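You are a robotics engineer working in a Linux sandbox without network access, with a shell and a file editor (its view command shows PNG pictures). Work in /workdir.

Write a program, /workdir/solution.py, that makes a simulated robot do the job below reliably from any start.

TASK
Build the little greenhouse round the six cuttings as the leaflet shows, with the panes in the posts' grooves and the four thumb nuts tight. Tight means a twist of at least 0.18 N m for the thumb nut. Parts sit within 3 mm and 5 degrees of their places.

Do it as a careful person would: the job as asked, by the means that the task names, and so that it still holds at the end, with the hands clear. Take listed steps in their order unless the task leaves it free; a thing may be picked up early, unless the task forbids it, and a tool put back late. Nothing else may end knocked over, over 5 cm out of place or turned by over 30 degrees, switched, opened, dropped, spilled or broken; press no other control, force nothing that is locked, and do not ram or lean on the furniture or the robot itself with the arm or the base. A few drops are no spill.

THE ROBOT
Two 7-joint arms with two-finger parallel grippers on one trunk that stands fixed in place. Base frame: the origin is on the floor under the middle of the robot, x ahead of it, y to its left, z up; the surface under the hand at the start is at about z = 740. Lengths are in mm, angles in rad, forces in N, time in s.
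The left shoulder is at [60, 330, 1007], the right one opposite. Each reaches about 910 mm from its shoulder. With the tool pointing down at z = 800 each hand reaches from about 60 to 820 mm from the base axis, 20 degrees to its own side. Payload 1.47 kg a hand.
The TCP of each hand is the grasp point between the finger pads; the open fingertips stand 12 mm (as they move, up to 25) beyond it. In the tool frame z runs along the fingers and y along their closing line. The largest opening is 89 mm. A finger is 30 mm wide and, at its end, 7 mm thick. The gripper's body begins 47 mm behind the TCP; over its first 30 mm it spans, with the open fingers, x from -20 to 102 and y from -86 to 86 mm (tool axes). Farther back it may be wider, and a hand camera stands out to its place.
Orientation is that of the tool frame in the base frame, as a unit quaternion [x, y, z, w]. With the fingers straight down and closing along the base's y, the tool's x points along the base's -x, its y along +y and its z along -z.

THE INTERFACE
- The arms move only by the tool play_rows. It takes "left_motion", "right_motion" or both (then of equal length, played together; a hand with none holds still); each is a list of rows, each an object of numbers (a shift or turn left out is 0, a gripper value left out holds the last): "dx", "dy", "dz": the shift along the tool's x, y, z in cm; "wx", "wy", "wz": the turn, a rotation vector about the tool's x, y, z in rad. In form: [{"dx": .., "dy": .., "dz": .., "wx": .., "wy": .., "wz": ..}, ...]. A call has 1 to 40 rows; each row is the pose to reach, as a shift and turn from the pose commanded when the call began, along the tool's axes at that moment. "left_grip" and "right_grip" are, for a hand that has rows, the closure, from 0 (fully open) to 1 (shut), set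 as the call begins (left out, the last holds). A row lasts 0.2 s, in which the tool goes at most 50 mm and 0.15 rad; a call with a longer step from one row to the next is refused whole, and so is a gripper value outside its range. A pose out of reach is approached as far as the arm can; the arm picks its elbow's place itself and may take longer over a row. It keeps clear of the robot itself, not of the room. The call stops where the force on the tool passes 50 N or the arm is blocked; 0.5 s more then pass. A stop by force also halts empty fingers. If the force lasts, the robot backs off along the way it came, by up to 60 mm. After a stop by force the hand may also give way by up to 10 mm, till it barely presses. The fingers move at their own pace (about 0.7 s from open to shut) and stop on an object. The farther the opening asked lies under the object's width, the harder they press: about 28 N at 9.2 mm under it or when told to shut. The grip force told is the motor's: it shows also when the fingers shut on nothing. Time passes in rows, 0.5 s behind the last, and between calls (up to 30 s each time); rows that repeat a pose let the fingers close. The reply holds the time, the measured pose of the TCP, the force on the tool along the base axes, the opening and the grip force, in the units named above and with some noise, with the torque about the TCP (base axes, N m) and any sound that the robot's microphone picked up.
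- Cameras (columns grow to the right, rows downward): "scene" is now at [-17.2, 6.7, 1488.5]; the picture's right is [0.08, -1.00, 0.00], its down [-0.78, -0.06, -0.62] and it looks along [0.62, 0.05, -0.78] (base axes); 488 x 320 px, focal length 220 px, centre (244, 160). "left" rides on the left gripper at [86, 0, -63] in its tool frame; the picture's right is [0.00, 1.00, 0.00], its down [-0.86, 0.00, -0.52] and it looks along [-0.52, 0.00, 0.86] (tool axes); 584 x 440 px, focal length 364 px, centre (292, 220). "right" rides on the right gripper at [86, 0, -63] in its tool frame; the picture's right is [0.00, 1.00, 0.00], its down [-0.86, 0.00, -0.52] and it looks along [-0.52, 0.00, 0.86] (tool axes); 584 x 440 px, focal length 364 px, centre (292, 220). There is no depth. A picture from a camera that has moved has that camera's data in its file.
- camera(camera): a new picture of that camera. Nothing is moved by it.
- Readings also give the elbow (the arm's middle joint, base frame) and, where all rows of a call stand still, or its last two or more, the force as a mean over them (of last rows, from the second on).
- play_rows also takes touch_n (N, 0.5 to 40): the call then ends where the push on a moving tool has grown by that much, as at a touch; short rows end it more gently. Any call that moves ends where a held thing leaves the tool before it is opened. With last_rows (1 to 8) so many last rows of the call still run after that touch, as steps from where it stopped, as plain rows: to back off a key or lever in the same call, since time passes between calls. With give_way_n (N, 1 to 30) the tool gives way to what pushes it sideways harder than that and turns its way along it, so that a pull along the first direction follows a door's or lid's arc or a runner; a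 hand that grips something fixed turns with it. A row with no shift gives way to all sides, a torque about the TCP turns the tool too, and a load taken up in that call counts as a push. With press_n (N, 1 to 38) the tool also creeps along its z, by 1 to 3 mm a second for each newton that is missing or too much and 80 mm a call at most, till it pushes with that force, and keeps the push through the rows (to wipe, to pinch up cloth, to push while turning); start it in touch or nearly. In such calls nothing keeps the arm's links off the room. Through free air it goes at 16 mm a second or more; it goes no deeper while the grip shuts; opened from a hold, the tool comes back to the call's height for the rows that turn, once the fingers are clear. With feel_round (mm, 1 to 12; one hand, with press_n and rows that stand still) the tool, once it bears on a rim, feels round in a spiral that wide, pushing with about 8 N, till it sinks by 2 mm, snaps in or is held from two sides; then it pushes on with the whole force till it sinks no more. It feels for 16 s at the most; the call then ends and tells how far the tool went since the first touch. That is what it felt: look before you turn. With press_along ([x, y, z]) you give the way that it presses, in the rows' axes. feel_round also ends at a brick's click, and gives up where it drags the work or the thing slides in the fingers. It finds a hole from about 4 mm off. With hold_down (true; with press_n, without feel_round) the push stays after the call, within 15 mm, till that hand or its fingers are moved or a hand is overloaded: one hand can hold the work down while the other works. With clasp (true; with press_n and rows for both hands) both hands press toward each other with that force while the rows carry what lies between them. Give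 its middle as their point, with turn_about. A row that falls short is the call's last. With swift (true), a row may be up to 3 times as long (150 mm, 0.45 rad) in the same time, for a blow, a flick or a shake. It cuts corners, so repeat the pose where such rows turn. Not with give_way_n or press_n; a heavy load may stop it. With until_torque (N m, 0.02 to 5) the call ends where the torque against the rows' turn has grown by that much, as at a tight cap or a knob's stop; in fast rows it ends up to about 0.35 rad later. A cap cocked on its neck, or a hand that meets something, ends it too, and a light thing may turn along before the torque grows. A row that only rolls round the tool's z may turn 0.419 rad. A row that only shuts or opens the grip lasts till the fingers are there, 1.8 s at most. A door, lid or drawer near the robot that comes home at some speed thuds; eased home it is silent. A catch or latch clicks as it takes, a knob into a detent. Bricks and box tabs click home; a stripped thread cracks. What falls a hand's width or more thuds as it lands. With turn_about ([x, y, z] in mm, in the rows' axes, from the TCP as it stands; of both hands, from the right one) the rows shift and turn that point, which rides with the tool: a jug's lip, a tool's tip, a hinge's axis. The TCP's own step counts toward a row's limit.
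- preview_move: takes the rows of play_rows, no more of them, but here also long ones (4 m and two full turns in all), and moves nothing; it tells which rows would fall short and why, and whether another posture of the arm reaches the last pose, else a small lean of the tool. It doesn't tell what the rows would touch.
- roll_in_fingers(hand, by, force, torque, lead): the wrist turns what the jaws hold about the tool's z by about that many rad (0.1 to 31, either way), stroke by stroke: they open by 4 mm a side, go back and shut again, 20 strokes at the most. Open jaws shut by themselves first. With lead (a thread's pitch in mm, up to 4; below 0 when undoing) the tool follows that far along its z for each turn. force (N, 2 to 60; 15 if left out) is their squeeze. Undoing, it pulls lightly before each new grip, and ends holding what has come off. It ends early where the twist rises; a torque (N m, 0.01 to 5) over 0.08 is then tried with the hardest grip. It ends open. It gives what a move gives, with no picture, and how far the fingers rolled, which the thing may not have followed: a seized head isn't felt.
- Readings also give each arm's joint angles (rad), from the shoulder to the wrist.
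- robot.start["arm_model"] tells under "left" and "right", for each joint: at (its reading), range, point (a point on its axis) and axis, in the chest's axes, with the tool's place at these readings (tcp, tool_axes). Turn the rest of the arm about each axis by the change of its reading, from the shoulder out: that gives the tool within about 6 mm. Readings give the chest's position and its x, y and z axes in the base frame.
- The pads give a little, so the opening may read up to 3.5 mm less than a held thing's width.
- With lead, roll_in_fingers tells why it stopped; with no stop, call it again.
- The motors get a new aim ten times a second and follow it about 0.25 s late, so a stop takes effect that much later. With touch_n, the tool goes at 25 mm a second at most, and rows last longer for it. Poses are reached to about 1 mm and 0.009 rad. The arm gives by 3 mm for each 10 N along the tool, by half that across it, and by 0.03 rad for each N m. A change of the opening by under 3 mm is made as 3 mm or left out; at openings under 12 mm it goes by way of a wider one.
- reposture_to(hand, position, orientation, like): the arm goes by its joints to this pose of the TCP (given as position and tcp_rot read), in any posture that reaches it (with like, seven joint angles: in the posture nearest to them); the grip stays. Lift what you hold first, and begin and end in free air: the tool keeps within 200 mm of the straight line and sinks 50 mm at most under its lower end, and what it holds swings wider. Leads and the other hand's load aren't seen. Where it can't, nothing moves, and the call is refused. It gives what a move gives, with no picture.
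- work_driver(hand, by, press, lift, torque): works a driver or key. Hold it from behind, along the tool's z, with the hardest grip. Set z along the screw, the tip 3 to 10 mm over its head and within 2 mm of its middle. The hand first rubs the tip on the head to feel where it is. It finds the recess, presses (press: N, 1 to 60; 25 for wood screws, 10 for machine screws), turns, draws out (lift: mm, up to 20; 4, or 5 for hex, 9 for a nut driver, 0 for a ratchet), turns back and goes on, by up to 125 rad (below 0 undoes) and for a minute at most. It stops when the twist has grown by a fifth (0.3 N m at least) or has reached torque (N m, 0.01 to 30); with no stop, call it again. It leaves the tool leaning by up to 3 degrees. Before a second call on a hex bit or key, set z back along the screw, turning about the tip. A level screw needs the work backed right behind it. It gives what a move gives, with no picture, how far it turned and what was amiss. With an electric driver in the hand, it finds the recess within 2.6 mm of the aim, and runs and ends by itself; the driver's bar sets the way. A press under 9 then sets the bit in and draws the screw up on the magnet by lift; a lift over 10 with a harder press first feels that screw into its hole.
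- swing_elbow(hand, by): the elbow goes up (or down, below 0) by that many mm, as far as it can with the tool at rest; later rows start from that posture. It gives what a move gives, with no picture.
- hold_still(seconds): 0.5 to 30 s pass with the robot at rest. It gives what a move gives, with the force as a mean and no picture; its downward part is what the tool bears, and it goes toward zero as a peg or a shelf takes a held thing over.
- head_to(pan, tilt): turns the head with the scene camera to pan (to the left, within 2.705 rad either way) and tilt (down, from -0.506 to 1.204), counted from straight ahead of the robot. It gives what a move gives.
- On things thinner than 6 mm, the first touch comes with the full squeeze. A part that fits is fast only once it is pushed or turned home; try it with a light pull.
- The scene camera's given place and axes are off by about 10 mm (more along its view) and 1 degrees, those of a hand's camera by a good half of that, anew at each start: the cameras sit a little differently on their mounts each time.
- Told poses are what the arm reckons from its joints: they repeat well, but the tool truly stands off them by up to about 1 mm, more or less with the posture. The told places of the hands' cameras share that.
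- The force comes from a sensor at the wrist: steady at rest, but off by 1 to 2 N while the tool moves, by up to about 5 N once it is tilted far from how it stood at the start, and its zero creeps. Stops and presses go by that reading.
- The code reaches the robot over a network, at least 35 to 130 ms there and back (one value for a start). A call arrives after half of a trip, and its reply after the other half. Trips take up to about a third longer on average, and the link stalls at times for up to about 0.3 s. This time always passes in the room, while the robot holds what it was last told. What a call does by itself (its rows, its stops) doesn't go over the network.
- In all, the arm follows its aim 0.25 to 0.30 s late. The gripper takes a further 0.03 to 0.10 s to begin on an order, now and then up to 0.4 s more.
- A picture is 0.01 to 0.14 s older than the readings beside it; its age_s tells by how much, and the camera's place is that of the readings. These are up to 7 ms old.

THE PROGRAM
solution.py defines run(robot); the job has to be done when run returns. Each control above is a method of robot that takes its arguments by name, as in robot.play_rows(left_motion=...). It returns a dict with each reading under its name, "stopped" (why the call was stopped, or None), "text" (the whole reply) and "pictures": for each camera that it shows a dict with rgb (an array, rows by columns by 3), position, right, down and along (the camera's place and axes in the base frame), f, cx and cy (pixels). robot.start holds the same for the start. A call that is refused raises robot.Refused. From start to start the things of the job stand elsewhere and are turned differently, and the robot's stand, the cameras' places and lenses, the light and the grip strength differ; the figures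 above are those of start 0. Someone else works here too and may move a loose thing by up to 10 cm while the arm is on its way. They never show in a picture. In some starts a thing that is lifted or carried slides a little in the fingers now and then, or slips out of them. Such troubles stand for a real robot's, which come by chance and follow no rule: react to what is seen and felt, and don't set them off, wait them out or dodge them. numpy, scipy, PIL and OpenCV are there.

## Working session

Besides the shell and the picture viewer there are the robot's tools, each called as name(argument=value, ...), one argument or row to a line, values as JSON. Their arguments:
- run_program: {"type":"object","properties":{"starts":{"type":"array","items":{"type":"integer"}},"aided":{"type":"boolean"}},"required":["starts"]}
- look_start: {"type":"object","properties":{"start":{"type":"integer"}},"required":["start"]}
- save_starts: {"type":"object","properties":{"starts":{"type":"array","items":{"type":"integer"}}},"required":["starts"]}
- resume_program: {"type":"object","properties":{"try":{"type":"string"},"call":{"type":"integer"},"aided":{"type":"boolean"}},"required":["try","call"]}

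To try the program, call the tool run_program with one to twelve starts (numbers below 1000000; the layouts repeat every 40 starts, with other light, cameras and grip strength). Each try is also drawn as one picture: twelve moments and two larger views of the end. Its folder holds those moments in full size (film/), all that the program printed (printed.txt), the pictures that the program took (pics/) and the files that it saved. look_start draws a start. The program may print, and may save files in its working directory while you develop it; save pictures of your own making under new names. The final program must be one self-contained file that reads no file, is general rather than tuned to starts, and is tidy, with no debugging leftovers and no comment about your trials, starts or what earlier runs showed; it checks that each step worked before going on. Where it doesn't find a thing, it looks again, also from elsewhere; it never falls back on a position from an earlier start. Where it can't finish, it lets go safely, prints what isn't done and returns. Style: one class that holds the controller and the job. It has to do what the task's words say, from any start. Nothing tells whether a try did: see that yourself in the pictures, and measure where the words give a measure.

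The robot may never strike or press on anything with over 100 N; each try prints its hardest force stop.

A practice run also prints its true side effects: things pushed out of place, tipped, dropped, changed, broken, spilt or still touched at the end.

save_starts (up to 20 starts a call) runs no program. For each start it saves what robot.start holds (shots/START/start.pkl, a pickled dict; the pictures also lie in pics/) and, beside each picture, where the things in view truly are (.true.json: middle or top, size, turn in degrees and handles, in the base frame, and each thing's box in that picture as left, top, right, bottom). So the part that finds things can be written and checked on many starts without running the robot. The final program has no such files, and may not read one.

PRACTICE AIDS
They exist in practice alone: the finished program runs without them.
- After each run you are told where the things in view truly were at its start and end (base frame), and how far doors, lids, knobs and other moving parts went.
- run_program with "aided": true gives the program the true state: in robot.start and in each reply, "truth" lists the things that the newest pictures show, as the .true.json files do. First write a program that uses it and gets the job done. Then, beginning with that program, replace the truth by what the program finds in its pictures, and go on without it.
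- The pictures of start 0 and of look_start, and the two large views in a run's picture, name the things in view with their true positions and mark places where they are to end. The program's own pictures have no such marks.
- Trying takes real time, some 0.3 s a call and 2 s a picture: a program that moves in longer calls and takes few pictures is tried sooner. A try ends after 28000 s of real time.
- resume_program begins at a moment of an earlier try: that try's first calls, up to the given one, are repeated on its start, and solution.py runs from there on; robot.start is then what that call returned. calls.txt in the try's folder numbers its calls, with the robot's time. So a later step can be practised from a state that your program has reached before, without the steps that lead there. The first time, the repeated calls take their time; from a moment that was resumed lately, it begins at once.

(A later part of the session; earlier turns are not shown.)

run_program(
  starts=[120,121,122,148],
  aided=true,
)

```text
start 120: the program ran to its end; ended at 1067 s after 754 calls; force stops 0; side effects: none; picture: runs/023_start120/film.png
truly, at the start (base frame, mm): cocoon cutting middle [448.0, -222.0, 791.0], turned -71.0 degrees; cocoon cutting middle [605.0, -443.0, 773.0], turned -92.0 degrees; cocoon cutting middle [647.0, -115.0, 791.0], turned -80.0 degrees; cocoon cutting middle [451.0, -321.0, 791.0], turned -171.0 degrees; cocoon cutting middle [535.0, -281.0, 791.0], turned 105.0 degrees; cocoon cutting middle [782.0, -262.0, 791.0], turned -102.0 degrees; corner post middle [480.0, 470.0, 799.0], turned 0.0 degrees; corner post middle [480.0, 408.0, 799.0], turned -180.0 degrees; corner post middle [480.0, 346.0, 799.0],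 turned -90.0 degrees; corner post middle [480.0, 284.0, 799.0], turned 90.0 degrees; long pane middle [735.0, -235.0, 796.0], turned -90.0 degrees; long pane middle [690.0, -235.0, 796.0], turned -90.0 degrees; short pane middle [645.0, -235.0, 796.0], turned -90.0 degrees; short pane middle [600.0, -235.0, 796.0], turned -90.0 degrees; greenhouse roof middle [645.0, 451.0, 765.0], turned -118.0 degrees; thumb nut middle [402.0, 78.0, 751.0], turned 154.0 degrees
truly, at the end (base frame, mm): cocoon cutting middle [574.0, 64.0, 805.0], turned -90.0 degrees; cocoon cutting middle [605.0, -443.0, 773.0], turned -92.0 degrees; cocoon cutting middle [635.0, 5.0, 805.0], turned -90.0 degrees; cocoon cutting middle [634.0, 63.0, 805.0], turned 180.0 degrees; cocoon cutting middle [573.0, 122.0, 805.0], turned 180.0 degrees; cocoon cutting middle [572.0, 6.0, 805.0], turned -1.0 degrees; corner post middle [480.0, 408.0, 799.0], turned -180.0 degrees; corner post middle [480.0, 346.0, 799.0], turned -90.0 degrees; corner post middle [480.0, 284.0, 799.0], turned 90.0 degrees; long pane middle [735.0, -235.0, 796.0], turned -90.0 degrees; long pane middle [690.0, -235.0, 796.0], turned -90.0 degrees; short pane middle [645.0, -235.0, 796.0], turned -90.0 degrees; short pane middle [600.0, -235.0, 796.0], turned -90.0 degrees; greenhouse roof middle [645.0, 451.0, 765.0], turned -118.0 degrees; thumb nut middle [402.0, 78.0, 751.0], turned 154.0 degrees; thumb nut middle [565.0, -100.0, 755.0], turned 13.0 degrees
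Setback: a cutting was not found
Setback: a cutting was not found
Setback: a cutting was not found
Setback: a cutting was not found
Setback: a cutting was not found
FAILED RuntimeError('too many: a cutting was not found')

start 121: the program ran to its end; ended at 621 s after 381 calls; force stops 0; side effects: none; picture: runs/023_start121/film.png
truly, at the start (base frame, mm): cocoon cutting middle [556.0, -28.0, 791.0], turned 178.0 degrees; cocoon cutting middle [556.0, -329.0, 791.0], turned -105.0 degrees; cocoon cutting middle [721.0, -412.0, 791.0], turned 66.0 degrees; cocoon cutting middle [529.0, -484.0, 763.0], turned -94.0 degrees; cocoon cutting middle [640.0, -413.0, 791.0], turned -66.0 degrees; cocoon cutting middle [716.0, -160.0, 791.0], turned -36.0 degrees; corner post middle [580.0, 420.0, 799.0], turned 0.0 degrees; corner post middle [580.0, 358.0, 799.0], turned -180.0 degrees; corner post middle [580.0, 296.0, 799.0], turned -90.0 degrees; corner post middle [580.0, 234.0, 799.0], turned 90.0 degrees; long pane middle [835.0, -285.0, 796.0], turned -90.0 degrees; long pane middle [790.0, -285.0, 796.0], turned -90.0 degrees; short pane middle [745.0, -285.0, 796.0], turned -90.0 degrees; short pane middle [700.0, -285.0, 796.0], turned -90.0 degrees; greenhouse roof middle [757.0, 371.0, 765.0], turned 82.0 degrees; thumb nut middle [592.0, 150.0, 755.0], turned 94.0 degrees
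truly, at the end (base frame, mm): cocoon cutting middle [594.0, 17.0, 805.0], turned -179.0 degrees; cocoon cutting middle [655.0, 17.0, 805.0], turned -89.0 degrees; cocoon cutting middle [656.0, -41.0, 805.0], turned -89.0 degrees; cocoon cutting middle [598.0, -196.0, 772.0], turned -153.0 degrees; cocoon cutting middle [591.0, 75.0, 805.0], turned 1.0 degrees; cocoon cutting middle [594.0, -41.0, 805.0], turned 0.0 degrees; corner post middle [580.0, 420.0, 799.0], turned 0.0 degrees; corner post middle [580.0, 358.0, 799.0], turned -180.0 degrees; corner post middle [580.0, 296.0, 799.0], turned -90.0 degrees; corner post middle [580.0, 234.0, 799.0], turned 90.0 degrees; long pane middle [835.0, -285.0, 796.0], turned -90.0 degrees; long pane middle [790.0, -285.0, 796.0], turned -90.0 degrees; short pane middle [745.0, -285.0, 796.0], turned -90.0 degrees; short pane middle [700.0, -285.0, 796.0], turned -90.0 degrees; greenhouse roof middle [757.0, 371.0, 765.0], turned 82.0 degrees; thumb nut middle [646.0, 208.0, 755.0], turned 92.0 degrees
Setback: a cutting was not gripped
Setback: a cutting was not gripped
Setback: the left hand did not arrive (None)
Setback: the left hand did not arrive (None)
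Setback: the left hand did not arrive (None)
FAILED RuntimeError('too many: the left hand did not arrive (None)')

start 122: the program ran to its end; ended at 1456 s after 682 calls; force stops 0; side effects: none; picture: runs/023_start122/film.png
truly, at the start (base frame, mm): cocoon cutting middle [535.0, -75.0, 791.0], turned -74.0 degrees; cocoon cutting middle [555.0, -240.0, 791.0], turned 0.0 degrees; cocoon cutting middle [533.0, -413.0, 785.0], turned 21.0 degrees; cocoon cutting middle [676.0, -117.0, 791.0], turned 179.0 degrees; cocoon cutting middle [606.0, -371.0, 791.0], turned 76.0 degrees; cocoon cutting middle [686.0, -354.0, 791.0], turned 76.0 degrees; corner post middle [580.0, 470.0, 799.0], turned 0.0 degrees; corner post middle [580.0, 408.0, 799.0], turned -180.0 degrees; corner post middle [580.0, 346.0, 799.0], turned -90.0 degrees; corner post middle [580.0, 284.0, 799.0], turned 90.0 degrees; long pane middle [835.0, -235.0, 796.0], turned -90.0 degrees; long pane middle [790.0, -235.0, 796.0], turned -90.0 degrees; short pane middle [745.0, -235.0, 796.0], turned -90.0 degrees; short pane middle [700.0, -235.0, 796.0], turned -90.0 degrees; greenhouse roof middle [764.0, 457.0, 765.0], turned 4.0 degrees; thumb nut middle [744.0, 320.0, 755.0], turned -111.0 degrees
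truly, at the end (base frame, mm): cocoon cutting middle [570.0, 65.0, 805.0], turned 1.0 degrees; cocoon cutting middle [630.0, 123.0, 805.0], turned -89.0 degrees; cocoon cutting middle [570.0, 8.0, 805.0], turned 1.0 degrees; cocoon cutting middle [568.0, 123.0, 805.0], turned -179.0 degrees; cocoon cutting middle [633.0, 8.0, 805.0], turned -89.0 degrees; corner post middle [526.0, -39.0, 816.0], turned 1.0 degrees; corner post middle [523.0, 166.0, 816.0], turned -89.0 degrees; long pane middle [676.0, 68.0, 818.0], turned -89.0 degrees; long pane middle [525.0, 63.0, 818.0], turned 91.0 degrees; greenhouse roof middle [599.0, 64.0, 882.0], turned -89.0 degrees; thumb nut middle [523.0, 167.0, 882.0], turned 62.0 degrees; greenhouse base middle [600.0, 65.0, 818.0], turned -89.0 degrees; blue work board middle [790.0, 65.0, 757.0], turned -90.0 degrees; drip tube middle [567.0, -644.0, 752.0]
Setback: a cutting does not go home
Setback: a short pane does not go home
Setback: a short pane does not go home
Setback: a thumb nut slipped out
Setback: a thumb nut is not tight (the twist at the wrist rose to the torque asked for)
FAILED RuntimeError('too many: a thumb nut is not tight (the twist at the wrist rose to the torque asked for)')

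start 148: the program ran to its end; ended at 1710 s after 813 calls; force stops 0; side effects: none; picture: runs/023_start148/film.png
truly, at the start (base frame, mm): cocoon cutting middle [477.0, -101.0, 791.0], turned 72.0 degrees; cocoon cutting middle [514.0, -429.0, 763.0], turned 14.0 degrees; cocoon cutting middle [368.0, 15.0, 791.0], turned 99.0 degrees; cocoon cutting middle [388.0, -231.0, 791.0], turned -138.0 degrees; cocoon cutting middle [767.0, -237.0, 791.0], turned 3.0 degrees; cocoon cutting middle [595.0, -376.0, 791.0], turned -24.0 degrees; corner post middle [430.0, 470.0, 799.0], turned 0.0 degrees; corner post middle [430.0, 408.0, 799.0], turned -180.0 degrees; corner post middle [430.0, 346.0, 799.0], turned -90.0 degrees; corner post middle [430.0, 284.0, 799.0], turned 90.0 degrees; long pane middle [685.0, -235.0, 796.0], turned -90.0 degrees; long pane middle [640.0, -235.0, 796.0], turned -90.0 degrees; short pane middle [595.0, -235.0, 796.0], turned -90.0 degrees; short pane middle [550.0, -235.0, 796.0], turned -90.0 degrees; greenhouse roof middle [609.0, 455.0, 765.0], turned -37.0 degrees; thumb nut middle [353.0, 406.0, 752.0], turned -71.0 degrees
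truly, at the end (base frame, mm): cocoon cutting middle [532.0, 124.0, 805.0], turned 90.0 degrees; cocoon cutting middle [533.0, 8.0, 805.0], turned 180.0 degrees; cocoon cutting middle [533.0, 66.0, 805.0], turned 180.0 degrees; cocoon cutting middle [595.0, 66.0, 805.0], turned -90.0 degrees; cocoon cutting middle [595.0, 124.0, 805.0], turned 90.0 degrees; cocoon cutting middle [595.0, 9.0, 805.0], turned 180.0 degrees; corner post middle [488.0, -37.0, 816.0], turned -1.0 degrees; corner post middle [639.0, 168.0, 816.0], turned 180.0 degrees; corner post middle [489.0, 170.0, 816.0], turned -91.0 degrees; corner post middle [638.0, -38.0, 816.0], turned 89.0 degrees; long pane middle [639.0, 66.0, 818.0], turned -90.0 degrees; long pane middle [489.0, 66.0, 818.0], turned -90.0 degrees; short pane middle [564.0, 169.0, 818.0], turned 180.0 degrees; short pane middle [563.0, -36.0, 818.0], turned 180.0 degrees; greenhouse roof middle [563.0, 66.0, 882.0], turned -90.0 degrees; thumb nut middle [348.0, 420.0, 752.0], turned -122.0 degrees
Setback: a post does not go home
Setback: a short pane does not go home
Setback: a long pane does not go into its seat
Setback: a thumb nut is not tight (the twist at the wrist rose to the torque asked for)
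Setback: a thumb nut slipped out
FAILED RuntimeError('too many: a thumb nut slipped out')
```

```bash
cd /workdir; grep -nE "calibrate|board|study|add|standing|==|SETBACK" runs/023_start120/log.txt | cut -d: -f2- | cut -c1-150 | head -50
```

```text
16 30s calibrate left 5 0.18 [614.38 64.82 749.56]
37 61s calibrate right 5 0.20 [614.75 65.8 748.22]
47 73s board [-204. -448.] [352. 444.] [151.99 -6.26 0.] 218.00
47 73s  standing roof 0.87 True
47 73s  add roof True [29.68 384.8 0.46] 0.04 err [-0.6 -0.4 0.5] yaw -0 tilt 0/0
47 73s  standing post 0.84 True
47 73s  add post True [-135.53 218.57 0.29] 0.18 err [-0.8 0.2 0.3] yaw 0 tilt 0/0
47 73s  standing post 0.83 True
47 73s  add post True [-135.18 342.02 0.33] 0.12 err [-0.5 -0.2 0.3] yaw -0 tilt 0/0
47 73s  standing post 0.81 True
47 73s  add post True [-135.33 403.98 0.04] 0.06 err [-0.6 -0.2 0.] yaw -0 tilt 0/0
47 73s  standing post 0.75 True
47 73s  add post False [-135.46 218.56 0.32] 0.19 err [-0.8 0.2 0.3] yaw -90 tilt 0/0
47 73s  standing post 0.73 True
47 73s  add post False [-135.34 403.98 0.04] 0.06 err [-0.6 -0.2 0.] yaw -90 tilt 0/0
47 73s  standing post 0.72 True
47 73s  add post False [-135.33 403.98 0.04] 0.06 err [-0.6 -0.2 0.] yaw 90 tilt 0/0
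47 73s  standing post 0.71 True
47 73s  add post False [-135.17 342.04 0.35] 0.12 err [-0.5 -0.2 0.4] yaw -90 tilt 0/0
47 73s  standing post 0.71 True
47 73s  add post True [-135.16 280.1 0.26] 0.12 err [-0.5 -0.1 0.3] yaw 1 tilt 0/0
47 73s  standing long pane 0.63 True
47 73s  add long pane True [120.4 -299.88 -0.57] 0.23 err [-0. 0.8 -0.6] yaw 0 tilt 0/0
47 73s  standing long pane 0.61 True
47 73s  add long pane True [75.01 -299.1 -0.46] 0.17 err [-0.3 1.6 -0.5] yaw 0 tilt 0/0
47 73s  standing short pane 0.51 True
47 73s  add short pane True [29.99 -299.16 -0.29] 0.14 err [-0.3 1.5 -0.3] yaw 0 tilt 0/0
47 73s  standing short pane 0.50 True
47 73s  add short pane True [-14.69 -299.53 -0.36] 0.19 err [-0.1 1.4 -0.4] yaw -0 tilt 0/0
47 73s  standing cutting 0.73 True
47 73s  add cutting True [167.05 -326.4 -0.14] 0.01 err [-0.2 1.4 -0.1] yaw 0 tilt 0/0
47 73s  standing cutting 0.72 True
47 73s  add cutting True [-166.88 -287.03 0.35] 0.03 err [-0.1 0.8 0.3] yaw 0 tilt 0/0
47 73s  standing cutting 0.72 True
47 73s  add cutting True [-79.74 -345.92 0.15] 0.04 err [0. 0.9 0.2] yaw -1 tilt 0/0
47 73s  standing cutting 0.68 True
47 73s  add cutting True [-163.44 -385.71 0.35] 0.04 err [0.3 1.1 0.4] yaw 1 tilt 0/0
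47 73s  standing cutting 0.61 True
47 73s  add cutting True [31.54 -179.66 0.34] 0.04 err [-0.7 1.1 0.3] yaw 0 tilt 0/0
47 73s  standing thumb nut 0.83 True
47 73s  add thumb nut True [-91.66 175.32 0.64] 0.01 err far
47 73s  standing thumb nut 0.80 True
47 73s  add thumb nut True [-156.28 -152.13 -0.17] 0.01 err far
47 73s  standing thumb nut 0.75 True
47 73s  add thumb nut True [-50.14 -164.76 -0.19] 0.00 err far
47 73s  standing thumb nut 0.25 False
58 102s  study cutting 5 [-9. -487. 15.84] 0.51 0.32
58 102s  add cutting False [-8.41 -470.14 6.52] 65.91 err [-0.1 0.3 -0.3] yaw -0 tilt 66/66
70 124s  study thumb nut 5 [-213. 13. 10.] 0.64 0.49
70 124s  add thumb nut True [-208.18 12.71 -1.28] 49.59 err [-0.4 -0. 0.9] yaw -0 tilt 50/49
```

```bash
cd /workdir; awk '$1>=225' runs/023_start121/log.txt | grep -vE "standing|Traceback|File|^ *(\^|~)" | cut -c1-170 | head -60; grep -E "study|drawn" runs/023_start121/log.txt | head -4
```

```text
227 362s  measure cutting 0.64 0.60 [-0.19 -0.42 -0.87] err [0. 1.6 -1.3] yaw 0 tilt 0/0
229 364s  shut 45.10 [-1.31 0.76 -0.33] [-0.4, 0.1, 0.0]
233 371s  grip cutting 0.41 [-0.26 -0.01 0.11] [0.05 -0.25 -0.01]
233 371s  base 0.83 [-0.24 -0.76 -0.5] [622.7 17.33 747.15] 0.93
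233 371s  off [-0.44 0.13 60.06] [-0.03 -0.04 -0.1]
235 373s  grip cutting 0.49 [-0.03 0.01 0.] [-0.01 -0. 0.05]
235 373s  base 0.80 [0.02 -0.04 -0.03] [622.72 17.3 747.11] 0.94
235 373s  off [-0.12 0.17 11.79] [-0. -0.07 -0.16]
236 375s  enter None 5.55 [-0.4, 0.0, -0.3] [0.0, -0.06, -0.01]
237 376s  touched None 0.95 [-0.6, -0.4, 6.3]
238 378s  press 0 1.25 [-0.7 -0.4 0.3] [-0.5, -0.1, 2.7]
241 381s  confirm cutting 0.64 [-0.18 0.61 0.66] [-0.24 -0.1 -0.11] err [-0.2 -0.2 -1.9] yaw -0 tilt 0/0
241 381s move cutting right seat lean -5 1.61 0.00 [98.66 -427.2 1.96] 0.07 [31.95 -57.49 13.98]
244 389s  measure cutting 0.75 0.75 [-0.22 -0.99 -0.48] err [0.1 1.1 -0.4] yaw 0 tilt 0/0
247 393s  measure cutting 0.67 0.57 [0.09 0.25 -0.4] err [0.3 1.3 -0.8] yaw 0 tilt 0/0
248 395s  shut 45.10 [-0.25 -0.03 0.07] [-0.3, 0.0, 0.4]
253 405s  grip cutting 0.41 [-0.33 0.01 0.33] [-0.14 -0.37 0.06]
253 405s  base 0.72 [0.24 0.36 0.17] [622.96 17.66 747.29] 0.94
253 405s  off [-0.45 1.36 56.82] [-0.06 -0.2 -0.53]
255 408s  grip cutting 0.48 [0.16 -0.01 -0.13] [-0.06 0.14 0.04]
255 408s  base 0.73 [0.59 -0.38 -0.69] [623.55 17.28 746.6] 0.66
255 408s  off [-0.5 0.36 13.25] [0.24 0.18 0.21]
257 411s  enter None 6.09 [-0.6, 0.2, -0.4] [-0.04, -0.08, 0.0]
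258 412s  touched None 1.62 [-3.1, -0.8, 7.0]
259 414s  press 0 1.62 [-0.3 -0.5 0.] [-1.2, -0.2, 3.2]
262 416s  confirm cutting 0.62 [0.37 0.15 0.96] [-0.07 0.33 0.23] err [-0.6 0.8 -2.4] yaw -0 tilt 0/0
262 416s move cutting right seat lean 0 2.45 0.90 [92.59 -175.47 2.66] 0.05 [-30.28 -58.32 14.27]
264 420s  measure cutting 0.75 0.75 [-0.07 0.07 -0.72] err [0. 1.8 -0.5] yaw 0 tilt 0/0
267 424s  measure cutting 0.66 0.73 [0.1 -0.25 -0.43] err [0. 1.6 -0.9] yaw 0 tilt 0/0
269 426s  shut 45.40 [-0.45 -1.31 -0.82] [-0.4, 0.1, -0.1]
273 432s  grip cutting 0.44 [-0.72 0.01 0.61] [0.19 -0.45 -0.06]
273 432s  base 0.62 [0.39 0.39 1.17] [623.95 17.67 747.76] 0.46
273 432s  off [-0.46 0.24 56.86] [0.36 0.32 -0.13]
275 434s  grip cutting 0.54 [0.02 0.02 -0.] [0.08 0.01 -0.02]
275 434s  base 0.58 [-0.04 -0.11 0.13] [623.91 17.56 747.89] 0.51
275 434s  off [-0.41 -0.35 12.16] [-0.14 -0.17 -0.17]
276 436s  enter None 5.92 [-0.5, 0.0, -0.4] [-0.02, -0.07, -0.02]
277 437s  touched None 0.08 [-3.7, -0.6, 6.8]
278 439s  press 0 0.18 [0. 0. 0.1] [-0.5, 0.3, 0.7]
281 442s  confirm cutting 0.71 [0.31 0.37 -0.43] [-0.06 0.17 -0.31] err [-0.3 0.4 -0.8] yaw 1 tilt 0/0
281 442s move cutting right park 82 lean -80 27.83 0.90 [-91.84 -459.41 9.27] 82.07 [9.61 -193.28 18.51]
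283 446s  measure cutting 0.51 0.52 [-0.11 0.43 0.09] err [0.8 1. -0.2] yaw 1 tilt 82/83
286 450s  measure cutting 0.39 0.30 [-0.09 -0.42 -0.57] err [0.8 0.6 -0.5] yaw 2 tilt 82/83
288 453s  shut 46.40 [0.06 -0.5 -0.8] [-0.5, 0.1, 0.1]
292 458s  grip cutting 0.43 [-0.67 0.36 1.] [-0.01 0.87 0.19]
292 458s  off [0.11 29.92 3.98] [1.16 -0.03 0.14]
294 462s  parked -0.68
297 465s  measure cutting 0.51 0.58 [-0.13 -0.88 -1.75] err [-0.9 0.8 -2.7] yaw 1 tilt 84/83
297 465s move cutting left park 0 lean 50 25.13 4.50 [9.48 -194.16 16.75] 83.62 [-20.7 -210.78 1.11]
300 474s  measure cutting 0.51 0.51 [1.33 -0.84 3.82] err [0.4 -0.1 0.6] yaw 1 tilt 84/83
303 478s  measure cutting 0.52 0.54 [0.01 -0.22 -0.01] err [0.3 -0.1 0.6] yaw 0 tilt 84/83
305 480s  shut 49.60 [1.51 1.37 0.56] [-0.3, 1.3, 4.8]
305 480s SETBACK a cutting was not gripped
311 492s  base 0.63 [0.08 0.77 1.66] [623.99 18.33 749.55] 0.91
311 492s TRUE [([598.0, -198.0, 772.0], -151.0, 83)]
333 529s  study cutting 5 [-5.26 -201.99 15.29] 0.53 0.75
333 529s  add cutting True [10.24 -194.99 16.12] 82.60 err [-0.3 1.4 -0.9] yaw 3 tilt 83/83
333 529s move cutting left park 0 lean 50 24.65 4.50 [10.24 -194.99 16.12] 82.60 [-20.78 -211.55 -0.55]
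336 542s  measure cutting 0.53 0.53 [0.42 -0.42 2.48] err [0.1 0.6 0.6] yaw -2 tilt 84/83
339 546s  measure cutting 0.52 0.50 [0.1 -0.46 0.06] err [0. 0.5 0.6] yaw -2 tilt 84/83
58 104s  study cutting 5 [-185. -477. 15.84] 0.41 0.70
69 123s  study thumb nut 5 [-213. -83. 10.] 0.77 0.75
80 143s  study thumb nut 5 [-201. -253. 10.] 0.85 0.69
92 165s  study thumb nut 5 [-197. 137. 10.] 0.18 0.47
```

```bash
cd /workdir; awk '$1>=340' runs/023_start121/log.txt | grep -vE "standing|Traceback|File|^ *(\^|~)" | cut -c1-170 | head -14;  echo; grep -B7 -E "SETBACK" runs/023_start122/log.txt | grep -vE "^--" | cut -c1-130
```

```text
341 548s  shut 50.60 [0.93 0.39 1.44] [0.2, 0.7, 3.6]
341 548s SETBACK a cutting was not gripped
347 560s  base 0.64 [-0.25 0.26 -0.08] [623.74 18.59 749.47] 0.90
347 560s TRUE [([598.0, -196.0, 772.0], -153.0, 83)]
369 598s  study cutting 5 [-4.99 -202.13 15.37] 0.53 0.75
369 598s  add cutting True [10.33 -194.99 16.21] 82.21 err [-0.9 0.4 -0.6] yaw 3 tilt 82/83
369 598s move cutting left park 0 lean -45 21.15 0.90 [10.33 -194.99 16.21] 82.21 [-20.53 -211.81 -0.47]
371 608s SETBACK the left hand did not arrive (None)
375 613s  base 0.64 [0.27 -0.26 0.] [624.01 18.33 749.47] 0.92
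375 613s move cutting left park 0 lean -45 21.15 0.90 [10.06 -194.73 16.21] 82.21 [-20.8 -211.55 -0.47]
376 614s SETBACK the left hand did not arrive (None)
380 620s  base 0.64 [0.12 0.14 0.19] [624.13 18.47 749.67] 0.91
380 620s move cutting left park 0 lean -45 21.15 0.90 [9.93 -194.87 16.02] 82.21 [-20.93 -211.69 -0.67]
381 621s SETBACK the left hand did not arrive (None)

125 214s  touched touch@3 4.29 [0.8, 0.2, 1.0]
126 216s  press 0 4.29 [-0.2 -0.1 0.] [2.7, 0.3, 2.2]
127 221s  press 2 4.29 [-0.3 -0.2 0.] [2.8, 0.6, 1.9]
128 226s  press 1 4.29 [0. -0.3 0.] [2.7, 0.8, 2.1]
129 231s  press 2 4.29 [0. 0.3 0.] [0.6, 0.3, 2.6]
130 236s  press 3 4.29 [-0.2 0.2 0.] [1.2, 0.2, 2.6]
131 241s  press 2 4.19 [-1. -0.7 -0.1] [0.3, 0.3, 0.9]
131 241s SETBACK a cutting does not go home
372 635s  touched touch@23 7.58 [-1.1, -0.6, 1.2]
373 637s  press 0 7.89 [-0.8 -0.8 0.3] [-0.3, -0.5, 2.9]
374 642s  press 2 7.89 [-0.5 0. 0.] [-0.6, -0.4, 2.1]
375 647s  press 1 7.58 [0.2 -0.1 -0.3] [1.0, -0.2, 1.4]
376 652s  press 2 7.79 [0. 0.1 0.2] [-1.1, -0.3, 2.2]
377 657s  press 3 7.49 [-0.1 0.5 -0.3] [-0.7, -0.3, 2.0]
378 662s  press 2 7.39 [0.3 -0.3 -0.1] [-0.6, -0.3, 2.4]
378 662s SETBACK a short pane does not go home
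457 780s  touched touch@23 3.62 [0.1, 0.2, 0.5]
458 781s  press 0 3.22 [-0.4 -0.8 -0.4] [1.2, -0.1, 2.4]
459 786s  press 2 3.32 [0.3 0.4 0.1] [0.4, -0.1, 1.8]
460 792s  press 1 3.32 [0.1 0. 0.] [0.7, -0.7, 2.2]
461 796s  press 2 3.22 [-0.2 -0.2 -0.1] [0.8, -0.6, 2.6]
462 802s  press 3 3.22 [0.1 0. 0.] [0.9, -0.5, 2.1]
463 806s  press 2 3.12 [0.2 -0.3 -0.1] [0.9, -0.1, 2.3]
463 806s SETBACK a short pane does not go home
600 1022s == stage 6 done; cpu 1
600 1022s move thumb nut left seat lean 0 2.45 0.00 [142.01 256.88 0.21] 0.02 [74.56 103.91 126.52]
604 1031s  measure thumb nut 0.84 0.79 [0.19 -0.09 0.36] err [-0.1 0.2 1.4] yaw -0 tilt 0/0
607 1035s  measure thumb nut 0.75 0.74 [0.04 -0.02 -0.14] err [-0.1 0.1 1.2] yaw -0 tilt 0/0
609 1038s  shut 26.80 [-0.38 -0.12 1.29] [-0.4, 0.6, -0.6]
612 1040s  stop play_rows stopped in row 4 (left hand): the held thing left the tool; the commanded pose is now the measured one
612 1041s SLIP thumb nut [744.06 319.04 902.25] since 3.60 from [743.94 320.13 749.74]
612 1041s SETBACK a thumb nut slipped out
675 1289s  press 0 13.13 [0. -0.1 0.] [-0.6, 0.9, 2.3]
676 1294s  press 2 11.04 [1.3 -0.1 -2.1] [3.1, 0.9, 1.1]
677 1299s  press 1 7.24 [-0.8 0.3 -3.8] [1.8, 1.0, 1.7]
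678 1362s  rolled 4.15 38.50 7
679 1421s  rolled 3.25 38.50 6
680 1421s  stop roll_in_fingers the twist at the wrist rose to the torque asked for
680 1453s  rolled the twist at the wrist rose to the torque asked for 3.11 38.50 for
682 1456s SETBACK a thumb nut is not tight (the twist at the wrist rose to the torque asked for)
```

```bash
cd /workdir; f=runs/023_start122/log.txt; s(){ awk -v a=$2 -v b=$3 '$1>=a && $1<=b' $1 | grep -vE "standing|Traceback|File|^ *(\^|~)|press [123]" | cut -d' ' -f1,3- | cut -c1-140; }; s $f 108 126; echo; s $f 350 373 | grep -v groove; echo;  s $f 613 675 | grep -v " base "
```

```text
108  measure cutting 0.73 0.73 [0.32 0.01 -0.31] err [-0.5 -0.8 -0.5] yaw 0 tilt 0/0
111  measure cutting 0.70 0.66 [-0.26 0.23 -0.7] err [-0.7 -0.5 -1.2] yaw -0 tilt 0/0
112  shut 45.10 [0.14 -0.14 -0.23] [-0.2, 0.2, 0.3]
116  grip cutting 0.20 [-0.48 -0.13 -0.18] [-0.01 1.76 0.04]
116  base 0.80 [-0.3 -0.59 0.1] [600.64 61.9 747.6] 0.21
116  off [0.16 -0.62 61.11] [-1.97 -0.03 0.03]
118  grip cutting 0.25 [1.47 -0.28 -2.43] [0.12 -2.75 -0.09]
118  base 0.72 [0.26 -0.03 -0.35] [600.9 61.87 747.24] 0.21
118  off [0.42 0.47 15.21] [2.56 -0.33 0.12]
120  enter touch@8 2.45 [2.3, -0.3, -0.4] [-0.07, -0.06, 0.02]
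122  grip cutting 0.27 [0.48 -0.18 -0.51] [0.09 -0.04 -0.08]
122  base 0.75 [-0.04 -0.04 -0.04] [600.86 61.83 747.21] 0.21
122  off [0.43 -0.32 11.94] [0.34 0.02 0.23]
124  enter touch@7 3.71 [2.9, 0.9, 0.5] [-0.02, -0.12, 0.01]
125  touched touch@3 4.29 [0.8, 0.2, 1.0]
126  press 0 4.29 [-0.2 -0.1 0.] [2.7, 0.3, 2.2]

351  confirm post 0.72 [-0.73 0.62 -1.02] [0.09 -0.29 -0.08] err [-0.3 1. 0.4] yaw -1 tilt 0/0
351 == stage 3 done; cpu 4
351 move short pane right seat lean 0 0.96 0.00 [97.47 -298.95 -1.17] 0.25 [0.95 -102.94 22.27]
356  measure short pane 0.67 0.73 [0.04 -0.06 -0.32] err [-0.7 -0.7 -1.1] yaw -0 tilt 0/0
359  measure short pane 0.66 0.67 [0.02 0.01 -0.07] err [-0.6 -0.6 -1.1] yaw -0 tilt 0/0
361  shut 2.90 [0.8 0.59 -0.99] [0.2, -0.1, 0.0]
369  grip short pane 0.32 [-0.87 0. -0.33] [-0. 0.95 0.]
369  grip short pane 0.63 [-0. -0.16 0.] [-0.01 -0. 0.06]
369  base 0.66 [-0.2 -0.93 -1.8] [601.36 62.26 747.62] 0.50
369  off [0.79 0.59 128.05] [-0.21 -0.78 0.31]
371  enter None 9.11 [0.0, 0.0, -0.3] [0.0, 0.0, 0.0]
372  touched touch@23 7.58 [-1.1, -0.6, 1.2]
373  press 0 7.89 [-0.8 -0.8 0.3] [-0.3, -0.5, 2.9]

618 TRUE []
629  add thumb nut True [144.46 256.27 0.28] 0.01 err [0.1 0.3 1.1] yaw 0 tilt 0/0
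629 move thumb nut left seat lean 0 2.41 0.00 [144.46 256.27 0.28] 0.01 [74.5 103.92 126.54]
634  measure thumb nut 0.83 0.84 [-0.08 -0.16 -0.06] err [-0. 0.2 1.] yaw -0 tilt 0/0
637  measure thumb nut 0.71 0.64 [0.01 -0.04 0.03] err [0. 0.1 1.1] yaw -0 tilt 0/0
638  shut 26.80 [0.03 -0.57 0.54] [-0.4, 0.6, 0.0]
644  grip thumb nut 0.62 [-0.24 0. -0.] [-0.06 0.01 -0.]
644  rod 0.60 [-0.34 0.66 -0.]
644  off [-0.38 -1.16 26.14] [-0.25 0.16 0.]
646  grip thumb nut 0.59 [0.05 -0.02 0.] [-0.05 0.03 0.]
646  rod 0.00 [0. 0. 0.]
646  off [-0.23 -0.09 15.78] [-0.3 0.13 -0.]
648  touched touch@4 6.03 [-0.7, 0.5, -0.1]
649  press 0 6.03 [0. 0. 0.] [-0.7, 0.6, 2.1]
650  rolled 3.92 40.70 7
651  rolled 2.33 40.50 6
652  stop roll_in_fingers the twist at the wrist rose to the torque asked for
652  rolled the twist at the wrist rose to the torque asked for 1.92 40.50 for
655  confirm thumb nut 0.18 [-0.19 -0.53 -0.13] [0.24 -0.08 0.05] err [1.1 -1.8 0.3] yaw -0 tilt 0/0
655 move thumb nut left seat lean 0 2.47 0.00 [65.29 235.76 0.3] 0.02 [-75.33 102.28 127.39]
659  measure thumb nut 0.83 0.81 [0.33 -0.35 0.27] err far
662  measure thumb nut 0.77 0.70 [-0.02 0.13 -0.07] err far
664  shut 24.90 [-0.17 -0.46 0.87] [-0.7, 0.8, -0.1]
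670  grip thumb nut 0.52 [1.7 -0.05 0.] [-0.01 -0.04 0.]
670  rod 0.67 [0.14 0.79 -0.]
670  off [3.16 0.53 26.26] [-0.35 0.46 0.]
672  grip thumb nut 0.47 [0.03 -0.02 -0.] [-0.01 -0.03 -0.]
672  rod 0.00 [0. 0. 0.]
672  off [0.54 0.29 15.59] [-0.11 0.02 -0.]
674  touched touch@2 13.13 [-0.6, 0.6, 0.0]
675  press 0 13.13 [0. -0.1 0.] [-0.6, 0.9, 2.3]
```

```bash
cd /workdir; for k in cutting post "short pane" "long pane" roof "thumb nut"; do echo "$k:"; grep -h "confirm $k" runs/023*/log.txt | sed -E 's/.*confirm [a-z ]+ ([0-9.]+) \[([^]]*)\].*/\1 \2/' | awk '{printf "%s/%.1f  ", $1, $4}'; echo; done; for k in cutting post "short pane" "long pane" roof "thumb nut"; do echo "grip $k:"; grep -h "grip $k" runs/023*/log.txt | sed -E 's/.*grip [a-z ]+ ([0-9.]+) \[([^]]*)\].*/\1 \2/' | awk '{printf "%s ", $1}' | sed 's/0\././g'; echo; done;  grep -h -B8 -E "SETBACK" runs/023_start148/log.txt | grep -vE "^--|press [123]|groove| base " | cut -d' ' -f1,3- | cut -c1-130
```

```text
cutting:
0.56/0.2  0.56/0.4  0.59/0.6  0.50/-0.1  0.62/0.4  0.58/0.4  0.59/-0.2  0.64/0.7  0.62/1.0  0.71/-0.4  0.57/0.2  0.61/0.1  0.64/0.7  0.60/0.7  0.65/0.2  0.66/0.7  0.60/0.4  0.65/0.8  0.27/0.8  0.43/-0.3  0.58/0.5  0.59/0.1  
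post:
0.78/-1.0  0.74/0.4  0.81/0.0  0.72/-1.0  0.77/-0.2  0.78/0.5  0.81/-0.4  0.74/0.2  
short pane:
0.56/0.1  0.73/-0.3  0.72/0.1  0.66/0.3  
long pane:
0.85/0.2  0.82/0.5  0.68/0.9  0.72/0.6  
roof:
0.74/-0.3  0.82/0.3  
thumb nut:
0.18/-0.1  0.71/-0.4  0.90/0.1  0.79/1.3  
grip cutting:
.52 .49 .44 .45 .41 .45 .46 .37 .45 .61 .61 .39 .50 .46 .51 .41 .49 .41 .48 .44 .54 .43 .47 .48 .48 .48 .20 .25 .27 .29 .42 .54 .44 .41 .43 .41 .49 .48 .39 .51 .54 .40 .53 .39 .51 .45 .49 .35 .31 .37 .43 .43 .37 .78 .33 .48 .49 
grip post:
.68 .62 .62 .69 .70 .70 .67 .69 .68 .71 .71 .72 .71 .80 .82 .82 .79 .79 .69 .72 .80 .64 .66 .65 
grip short pane:
.32 .63 .32 .44 .33 .37 .32 .43 .33 .44 .33 .47 .32 .53 .33 .43 .33 .46 .33 .47 .14 .50 .33 .42 .30 .43 .37 .80 .34 .58 .37 .75 .37 .79 .37 .78 .25 .85 .36 .80 .34 .56 .32 .58 .30 .73 .31 .73 .30 .73 .30 .72 .30 .73 .30 .73 .30 .72 .30 .73 .30 .72 .30 .72 .26 .63 .22 .68 .33 .56 
grip long pane:
.34 .70 .35 .69 .35 .56 .31 .69 .27 .70 .22 .78 .32 .76 .34 .78 .34 .78 .35 .68 .17 .63 .25 .60 .35 .65 .36 .68 .29 .66 .17 .57 .35 .59 .25 .62 .21 .62 .33 .60 .29 .61 .34 .57 .25 .57 .25 .57 .26 .58 .25 .60 .34 .61 .23 .86 .23 .68 .32 .71 .31 .65 .31 .65 .23 .68 .33 .71 .33 .69 .25 .78 .22 .83 
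grip roof:
.51 .52 .51 .87 .88 
grip thumb nut:
.66 .60 .67 .62 .59 .52 .47 .62 .59 .67 .72 .66 .56 .54 
303  enter None 7.55 [-0.4, 0.1, 0.1] [-0.02, -0.05, 0.0]
304  touched touch@5 109.15 [-0.4, 0.1, 0.2]
305  press 0 102.55 [0.4 0.2 -6.6] [-0.4, 0.0, -0.1]
310 SETBACK a post does not go home
387  enter None 10.02 [0.4, 0.5, -0.4] [-0.1, 0.06, -0.01]
388  touched touch@23 6.37 [0.2, -0.1, 0.5]
389  press 0 6.58 [-0.8 -1. 0.2] [1.1, 0.6, 2.7]
394 SETBACK a short pane does not go home
555  off [1.89 -1.81 98.32] [-0.31 0.39 -0.17]
557  grip long pane 0.34 [0.01 0. 0.] [-0. 0.02 0.]
557  grip long pane 0.61 [-0. 0.01 -0.] [-0. 0. -0.]
557  off [-0.1 0.24 99.37] [0.16 -0.2 -0.28]
559  enter touch@6 -1.76 [0.5, 0.9, 1.5] [-0.27, 0.03, 0.02]
560 SETBACK a long pane does not go into its seat
762  rod 0.00 [0. 0. 0.]
762  off [-0.37 -0.7 14.74] [-0.45 -0.07 0.]
764  touched touch@4 7.34 [-0.1, 0.8, 0.3]
765  press 0 7.34 [0. 0. 0.] [-0.7, 0.6, 2.4]
766  rolled 5.35 38.40 7
767  rolled 3.85 38.40 6
768  stop roll_in_fingers the twist at the wrist rose to the torque asked for
768  rolled the twist at the wrist rose to the torque asked for 3.85 38.40 for
770 SETBACK a thumb nut is not tight (the twist at the wrist rose to the torque asked for)
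799  rolled the twist at the wrist rose to the torque asked for 0.44 38.40 for
802  confirm thumb nut 0.79 [0.57 0.77 1.3] [-0.38 0.23 -0.1] err far
802 move thumb nut right park 20 lean 30 11.77 5.00 [-203.93 341.86 -0.2] 59.50 [-172.44 283.54 2.02]
807  measure thumb nut 0.70 0.84 [-0.34 0.47 -1.2] err [-0. 0.9 -0.5] yaw 0 tilt 59/59
810  measure thumb nut 0.62 0.63 [0.02 0.07 -0.26] err [-0. 0.9 -0.7] yaw -0 tilt 59/59
811  shut 26.30 [0.24 -0.44 -0.22] [-0.5, 1.1, -0.3]
813  stop play_rows stopped in row 7 (right hand): the held thing left the tool; the commanded pose is now the measured one
813 SLIP thumb nut [358.96 407.35 780.38] since 2.00 from [358.52 407.64 747.96]
813 SETBACK a thumb nut slipped out
```

```bash
cd /workdir; f=runs/023_start148/log.txt; s(){ awk -v a=$2 -v b=$3 '$1>=a && $1<=b' $1 | grep -vE "standing|Traceback|File|^ *(\^|~)" | cut -d' ' -f1,3- | cut -c1-140; }; s $f 291 322; echo; s $f 375 388 | grep -v groove; s $f 395 402; echo;  s $f 484 508 | grep -vE " base |groove"; ls runs/023_start148/o[3-5]*hover* | xargs -n1 basename | tr '\n' ' ' | sed 's/_hover.jpg//g'
```

```text
293  measure post 0.62 0.49 [-0.16 -0.21 0.04] err [-0.7 -0.1 0.2] yaw 0 tilt 0/0
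295  shut 24.10 [0.25 -0.03 1.26] [-0.5, 0.1, 0.3]
299  grip post 0.69 [0.55 0.04 -0.47] [-0.2 -0.09 0.01]
299  base 0.73 [-0.49 0.09 -0.7] [564.35 64.57 749.17] 0.00
299  off [-1.01 -0.12 135.94] [0.15 -0.18 0.07]
301  grip post 0.72 [0.43 0. -0.28] [-0.02 -0.12 -0.02]
301  base 0.74 [0.08 -0.04 -0.04] [564.43 64.54 749.13] 0.04
301  off [-0.26 0.12 125.11] [0.26 -0.16 0.05]
303  enter None 7.55 [-0.4, 0.1, 0.1] [-0.02, -0.05, 0.0]
304  touched touch@5 109.15 [-0.4, 0.1, 0.2]
305  press 0 102.55 [0.4 0.2 -6.6] [-0.4, 0.0, -0.1]
306  press 2 88.06 [-0.1 -0.2 -14.5] [-0.4, -0.1, 0.0]
307  press 1 67.16 [0.3 0.2 -20.9] [-0.4, 0.3, -0.2]
308  press 2 53.86 [-0.5 -0.8 -13.3] [-0.3, 0.4, 0.2]
309  press 3 43.46 [0.3 0.3 -10.4] [-0.5, 0.1, 0.1]
310  press 2 31.66 [-0.5 -0.3 -11.8] [-0.4, 0.4, 0.0]
310 SETBACK a post does not go home
313  grip post 0.80 [0.5 -0.09 -0.4] [0.11 -0.62 -0.03]
313  off [-1.1 0.86 33.36] [0.61 0.18 -0.19]
315  parked 0.16
318  measure post 0.90 0.90 [-0.17 0.44 -0.1] err [-0.6 -0.1 -0.1] yaw -0 tilt 0/0
322  base 0.71 [-0.02 0.12 0.37] [564.41 64.66 749.5] 0.01
322 move post right seat lean 0 0.91 0.00 [-84.09 -211.69 -0.6] 0.15 [75.02 -102.94 17.26]

376  measure short pane 0.68 0.79 [-0.12 -0.01 0.03] err [-0.1 1.2 -0.5] yaw -0 tilt 0/0
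377  shut 2.80 [-0.08 -0.34 -0.7] [-0.8, 1.1, 0.8]
383  grip short pane 0.34 [0.52 -0. 0.14] [-0. 0.13 0.]
383  grip short pane 0.56 [-0. 0.01 0.] [-0.01 -0. 0.03]
383  base 0.64 [0.1 0.1 -0.29] [564.57 66.29 748.19] 0.07
383  off [0.81 -0.63 126.25] [-0.36 0.28 0.06]
385  grip short pane 0.32 [-0.06 -0. -0.01] [0. -0.08 -0.]
385  grip short pane 0.58 [-0. -0.04 0.] [-0. -0. 0.02]
385  base 0.64 [-0.02 -0.02 0.03] [564.56 66.27 748.22] 0.08
385  off [-0.19 0.39 99.75] [0.05 -0.07 0.05]
387  enter None 10.02 [0.4, 0.5, -0.4] [-0.1, 0.06, -0.01]
388  touched touch@23 6.37 [0.2, -0.1, 0.5]
397  grip short pane 0.30 [0.13 0. 0.04] [0. -0.36 -0.]
397  grip short pane 0.73 [-0. 0.12 0.] [-0.01 -0. -0.02]
397  off [0.09 0.29 32.03] [0.09 0.37 0.03]
399  parked 5.91
401  grip short pane 0.31 [0.06 0. 0.02] [0. -0.01 -0.]
401  grip short pane 0.73 [-0. 0.03 0.] [0. -0. -0.04]
401  off [0.34 0.23 10.28] [0.1 -0.14 0.06]

491  grip long pane 0.31 [0.11 0. 0.06] [-0. -1.67 0.]
491  grip long pane 0.69 [-0. -0.01 -0.] [-0.02 0. 0.02]
491  off [-2.13 0.19 126.96] [0.34 1.81 -0.08]
493  grip long pane 0.27 [0.01 0. 0.01] [0. -0.51 -0.]
493  grip long pane 0.70 [-0. 0. -0.] [0. 0. 0.01]
493  off [-0.18 -0.35 99.36] [-0.23 0.05 -0.19]
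494  enter touch@8 3.32 [0.5, -0.1, 0.1] [-0.13, 0.15, 0.03]
496  grip long pane 0.22 [-0.07 -0. -0.01] [0. 0.01 -0.]
496  grip long pane 0.78 [-0. -0.01 -0.] [-0.01 0. 0.]
496  off [0.12 0.26 99.] [-0.23 0.01 -0.29]
498  enter touch@8 3.48 [0.2, 0.2, 0.4] [-0.16, 0.13, 0.02]
500  grip long pane 0.32 [0.08 0. 0.01] [0. 0.4 -0.]
500  grip long pane 0.76 [0. 0.02 -0.] [-0. 0. -0.02]
500  off [0.43 0.27 98.26] [-0.24 -0.41 0.14]
502  enter touch@8 2.94 [0.7, 0.4, 0.6] [-0.14, 0.11, 0.01]
504  grip long pane 0.34 [0.25 0. 0.05] [0. -0.53 -0.]
504  grip long pane 0.78 [0. -0.01 -0.] [0. 0. -0.01]
504  off [0.23 -0.21 98.33] [-0.24 0.87 0.05]
506  enter touch@9 5.50 [0.6, 0.8, -0.2] [-0.12, 0.13, 0.0]
508  grip long pane 0.34 [0.14 0. 0.03] [0. -0.03 -0.]
508  grip long pane 0.78 [0. 0.01 -0.] [0. 0. -0.01]
508  off [-1.18 -1.99 99.72] [-0.26 -0.11 -0.02]
o301 o313 o334 o336 o338 o362 o383 o385 o397 o401 o405 o409 o413 o417 o421 o425 o429 o433 o437 o441 o468 o491 o493 o496 o500 o504 o508 o510 o512 o516 o518 o520 o524 o526 o530 o532 o534 o538 o540 o544 o546 o550 o552 o555 o557 o563 o591 o593 o595 o599 
```

```bash
cd /workdir; cat z.py | head -60; cat m.py
```

```text
import sys,glob,cv2,numpy as np,pickle,json
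from types import SimpleNamespace
import gh
from gh import *
KIND={k.name:k for k in STEPS}
def rundir(run):
    a,b=(run.split(':')+[''])[:2]; return glob.glob('/workdir/runs/%03d_*%s'%(int(a),b))[0]
def load(run):
    d=rundir(run); V=[]
    with open(d+'/views.pkl','rb') as f:
        while True:
            try: V.append(pickle.load(f))
            except EOFError: break
    P=sorted(p for p in glob.glob(d+'/pics/*.png') if 'scene' not in p and not p.split('/')[-1].startswith('000'))[-len(V):]
    for v,p in zip(V,P): v['file']=p
    return {v['n']:v for v in V}
def view_of(v):
    rgb=cv2.imread(v['file'])[:,:,::-1]; j=json.load(open(v['file'][:-3]+'json'))
    j=dict(j); j['rgb']=rgb
    for a,b in (('focal','f'),):
        if a in j: j[b]=j[a]
    w=make_view(j,at(),v.get('balance',1)); w.pose=v['pose']; w.tool=v['tool']; w.fingers=moved(w.tool,fingers(v['w'])); w.raw=rgb; w.rec=v
    return w
def crop(w,centre,half,zoom,items=(),pts=()):
    cx,cy=np.round(centre).astype(int); hx,hy=half
    im=cv2.warpAffine(np.ascontiguousarray(w.raw),np.array([[zoom,0,(hx-cx+0.5)*zoom-0.5],[0,zoom,(hy-cy+0.5)*zoom-0.5]],float),(2*hx*zoom,2*hy*zoom),flags=cv2.INTER_CUBIC)
    allp=[(p,(0,255,0)) for p in pts]
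    for edges,T in items:
        P,_,_,s=facing(w.pose[:3,3],edges,T); allp+=[(p,(255,0,0)) for p in P[s]]
    for p,c in allp:
        u=(project(w,np.array(p,float))[0]-[cx-hx,cy-hy]+0.5)*zoom-0.5
        if abs(u).max()<3000: cv2.circle(im,tuple(np.round(u*16).astype(int).tolist()),20,c,-1,cv2.LINE_AA,4)
    return im
def sheet(ims,c=4,name='a'):
    ims=list(ims)
    while len(ims)%c and len(ims)>c: ims.append(0*ims[0])
    cv2.imwrite('/workdir/v/%s.png'%name,np.vstack([np.hstack(ims[i:i+c]) for i in range(0,len(ims),c)])[:,:,::-1])
def studies(pat):
    for f in sorted(glob.glob('/workdir/runs/%s/study*.pkl'%pat)):
        name,place,views,truth,blockers=pickle.load(open(f,'rb'))
        for w in views:
            w.image=w.image.astype(np.float32); w.slopes=slopes(w.image); w.raw=np.clip(w.image,0,255).astype('u1')
        yield SimpleNamespace(file=f,tag=f.split('start')[1].replace('/study',':')[:-4],sort=KIND[name],place=place,views=views,truth=truth,blockers=blockers)
def truth_of(s,T):
    c=carry(T,[0,0,{'cutting':42,'roof':16}.get(s.sort.name,s.sort.top/2)]); near=[t for t in s.truth if s.sort.name in t['name'] and norm(c-t['centre'])<40]
    return '%s t%d/%d'%(np.round(c-near[0]['centre'],1),tilt_of(T),near[0]['tilt']) if near else 't%d z%d'%(tilt_of(T),c[2])
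def label(im,t):
    cv2.putText(im,t,(2,12),0,.42,(255,255,0),1,cv2.LINE_AA); return im
import sys,glob,cv2,numpy as np
run=glob.glob('/workdir/runs/%03d_*%s'%(int(sys.argv[1].split(':')[0]),sys.argv[1].split(':')[1] if ':' in sys.argv[1] else ''))[0]; ims=[]
for a in sys.argv[2:]:
    f=(sorted(glob.glob(run+'/o%03d_*.jpg'%int(a[1:]))) if a[0]=='o' else [])or sorted(glob.glob(run+'/pics/%03d_*.png'%int(a.lstrip('o'))))
    im=cv2.imread(f[0]); im=cv2.resize(im,(584,440)); cv2.putText(im,a,(4,16),0,.55,(0,255,255),2); ims.append(im)
c=3 if len(ims)!=4 else 2
while len(ims)%c and len(ims)>c: ims.append(0*ims[0])
cv2.imwrite('/workdir/v/a.png',np.vstack([np.hstack(ims[i:i+c]) for i in range(0,len(ims),c)]))
```

```bash
cd /workdir; python3 m.py 23:148 o385 o493 o496 o557
```

```text
(no output)
```

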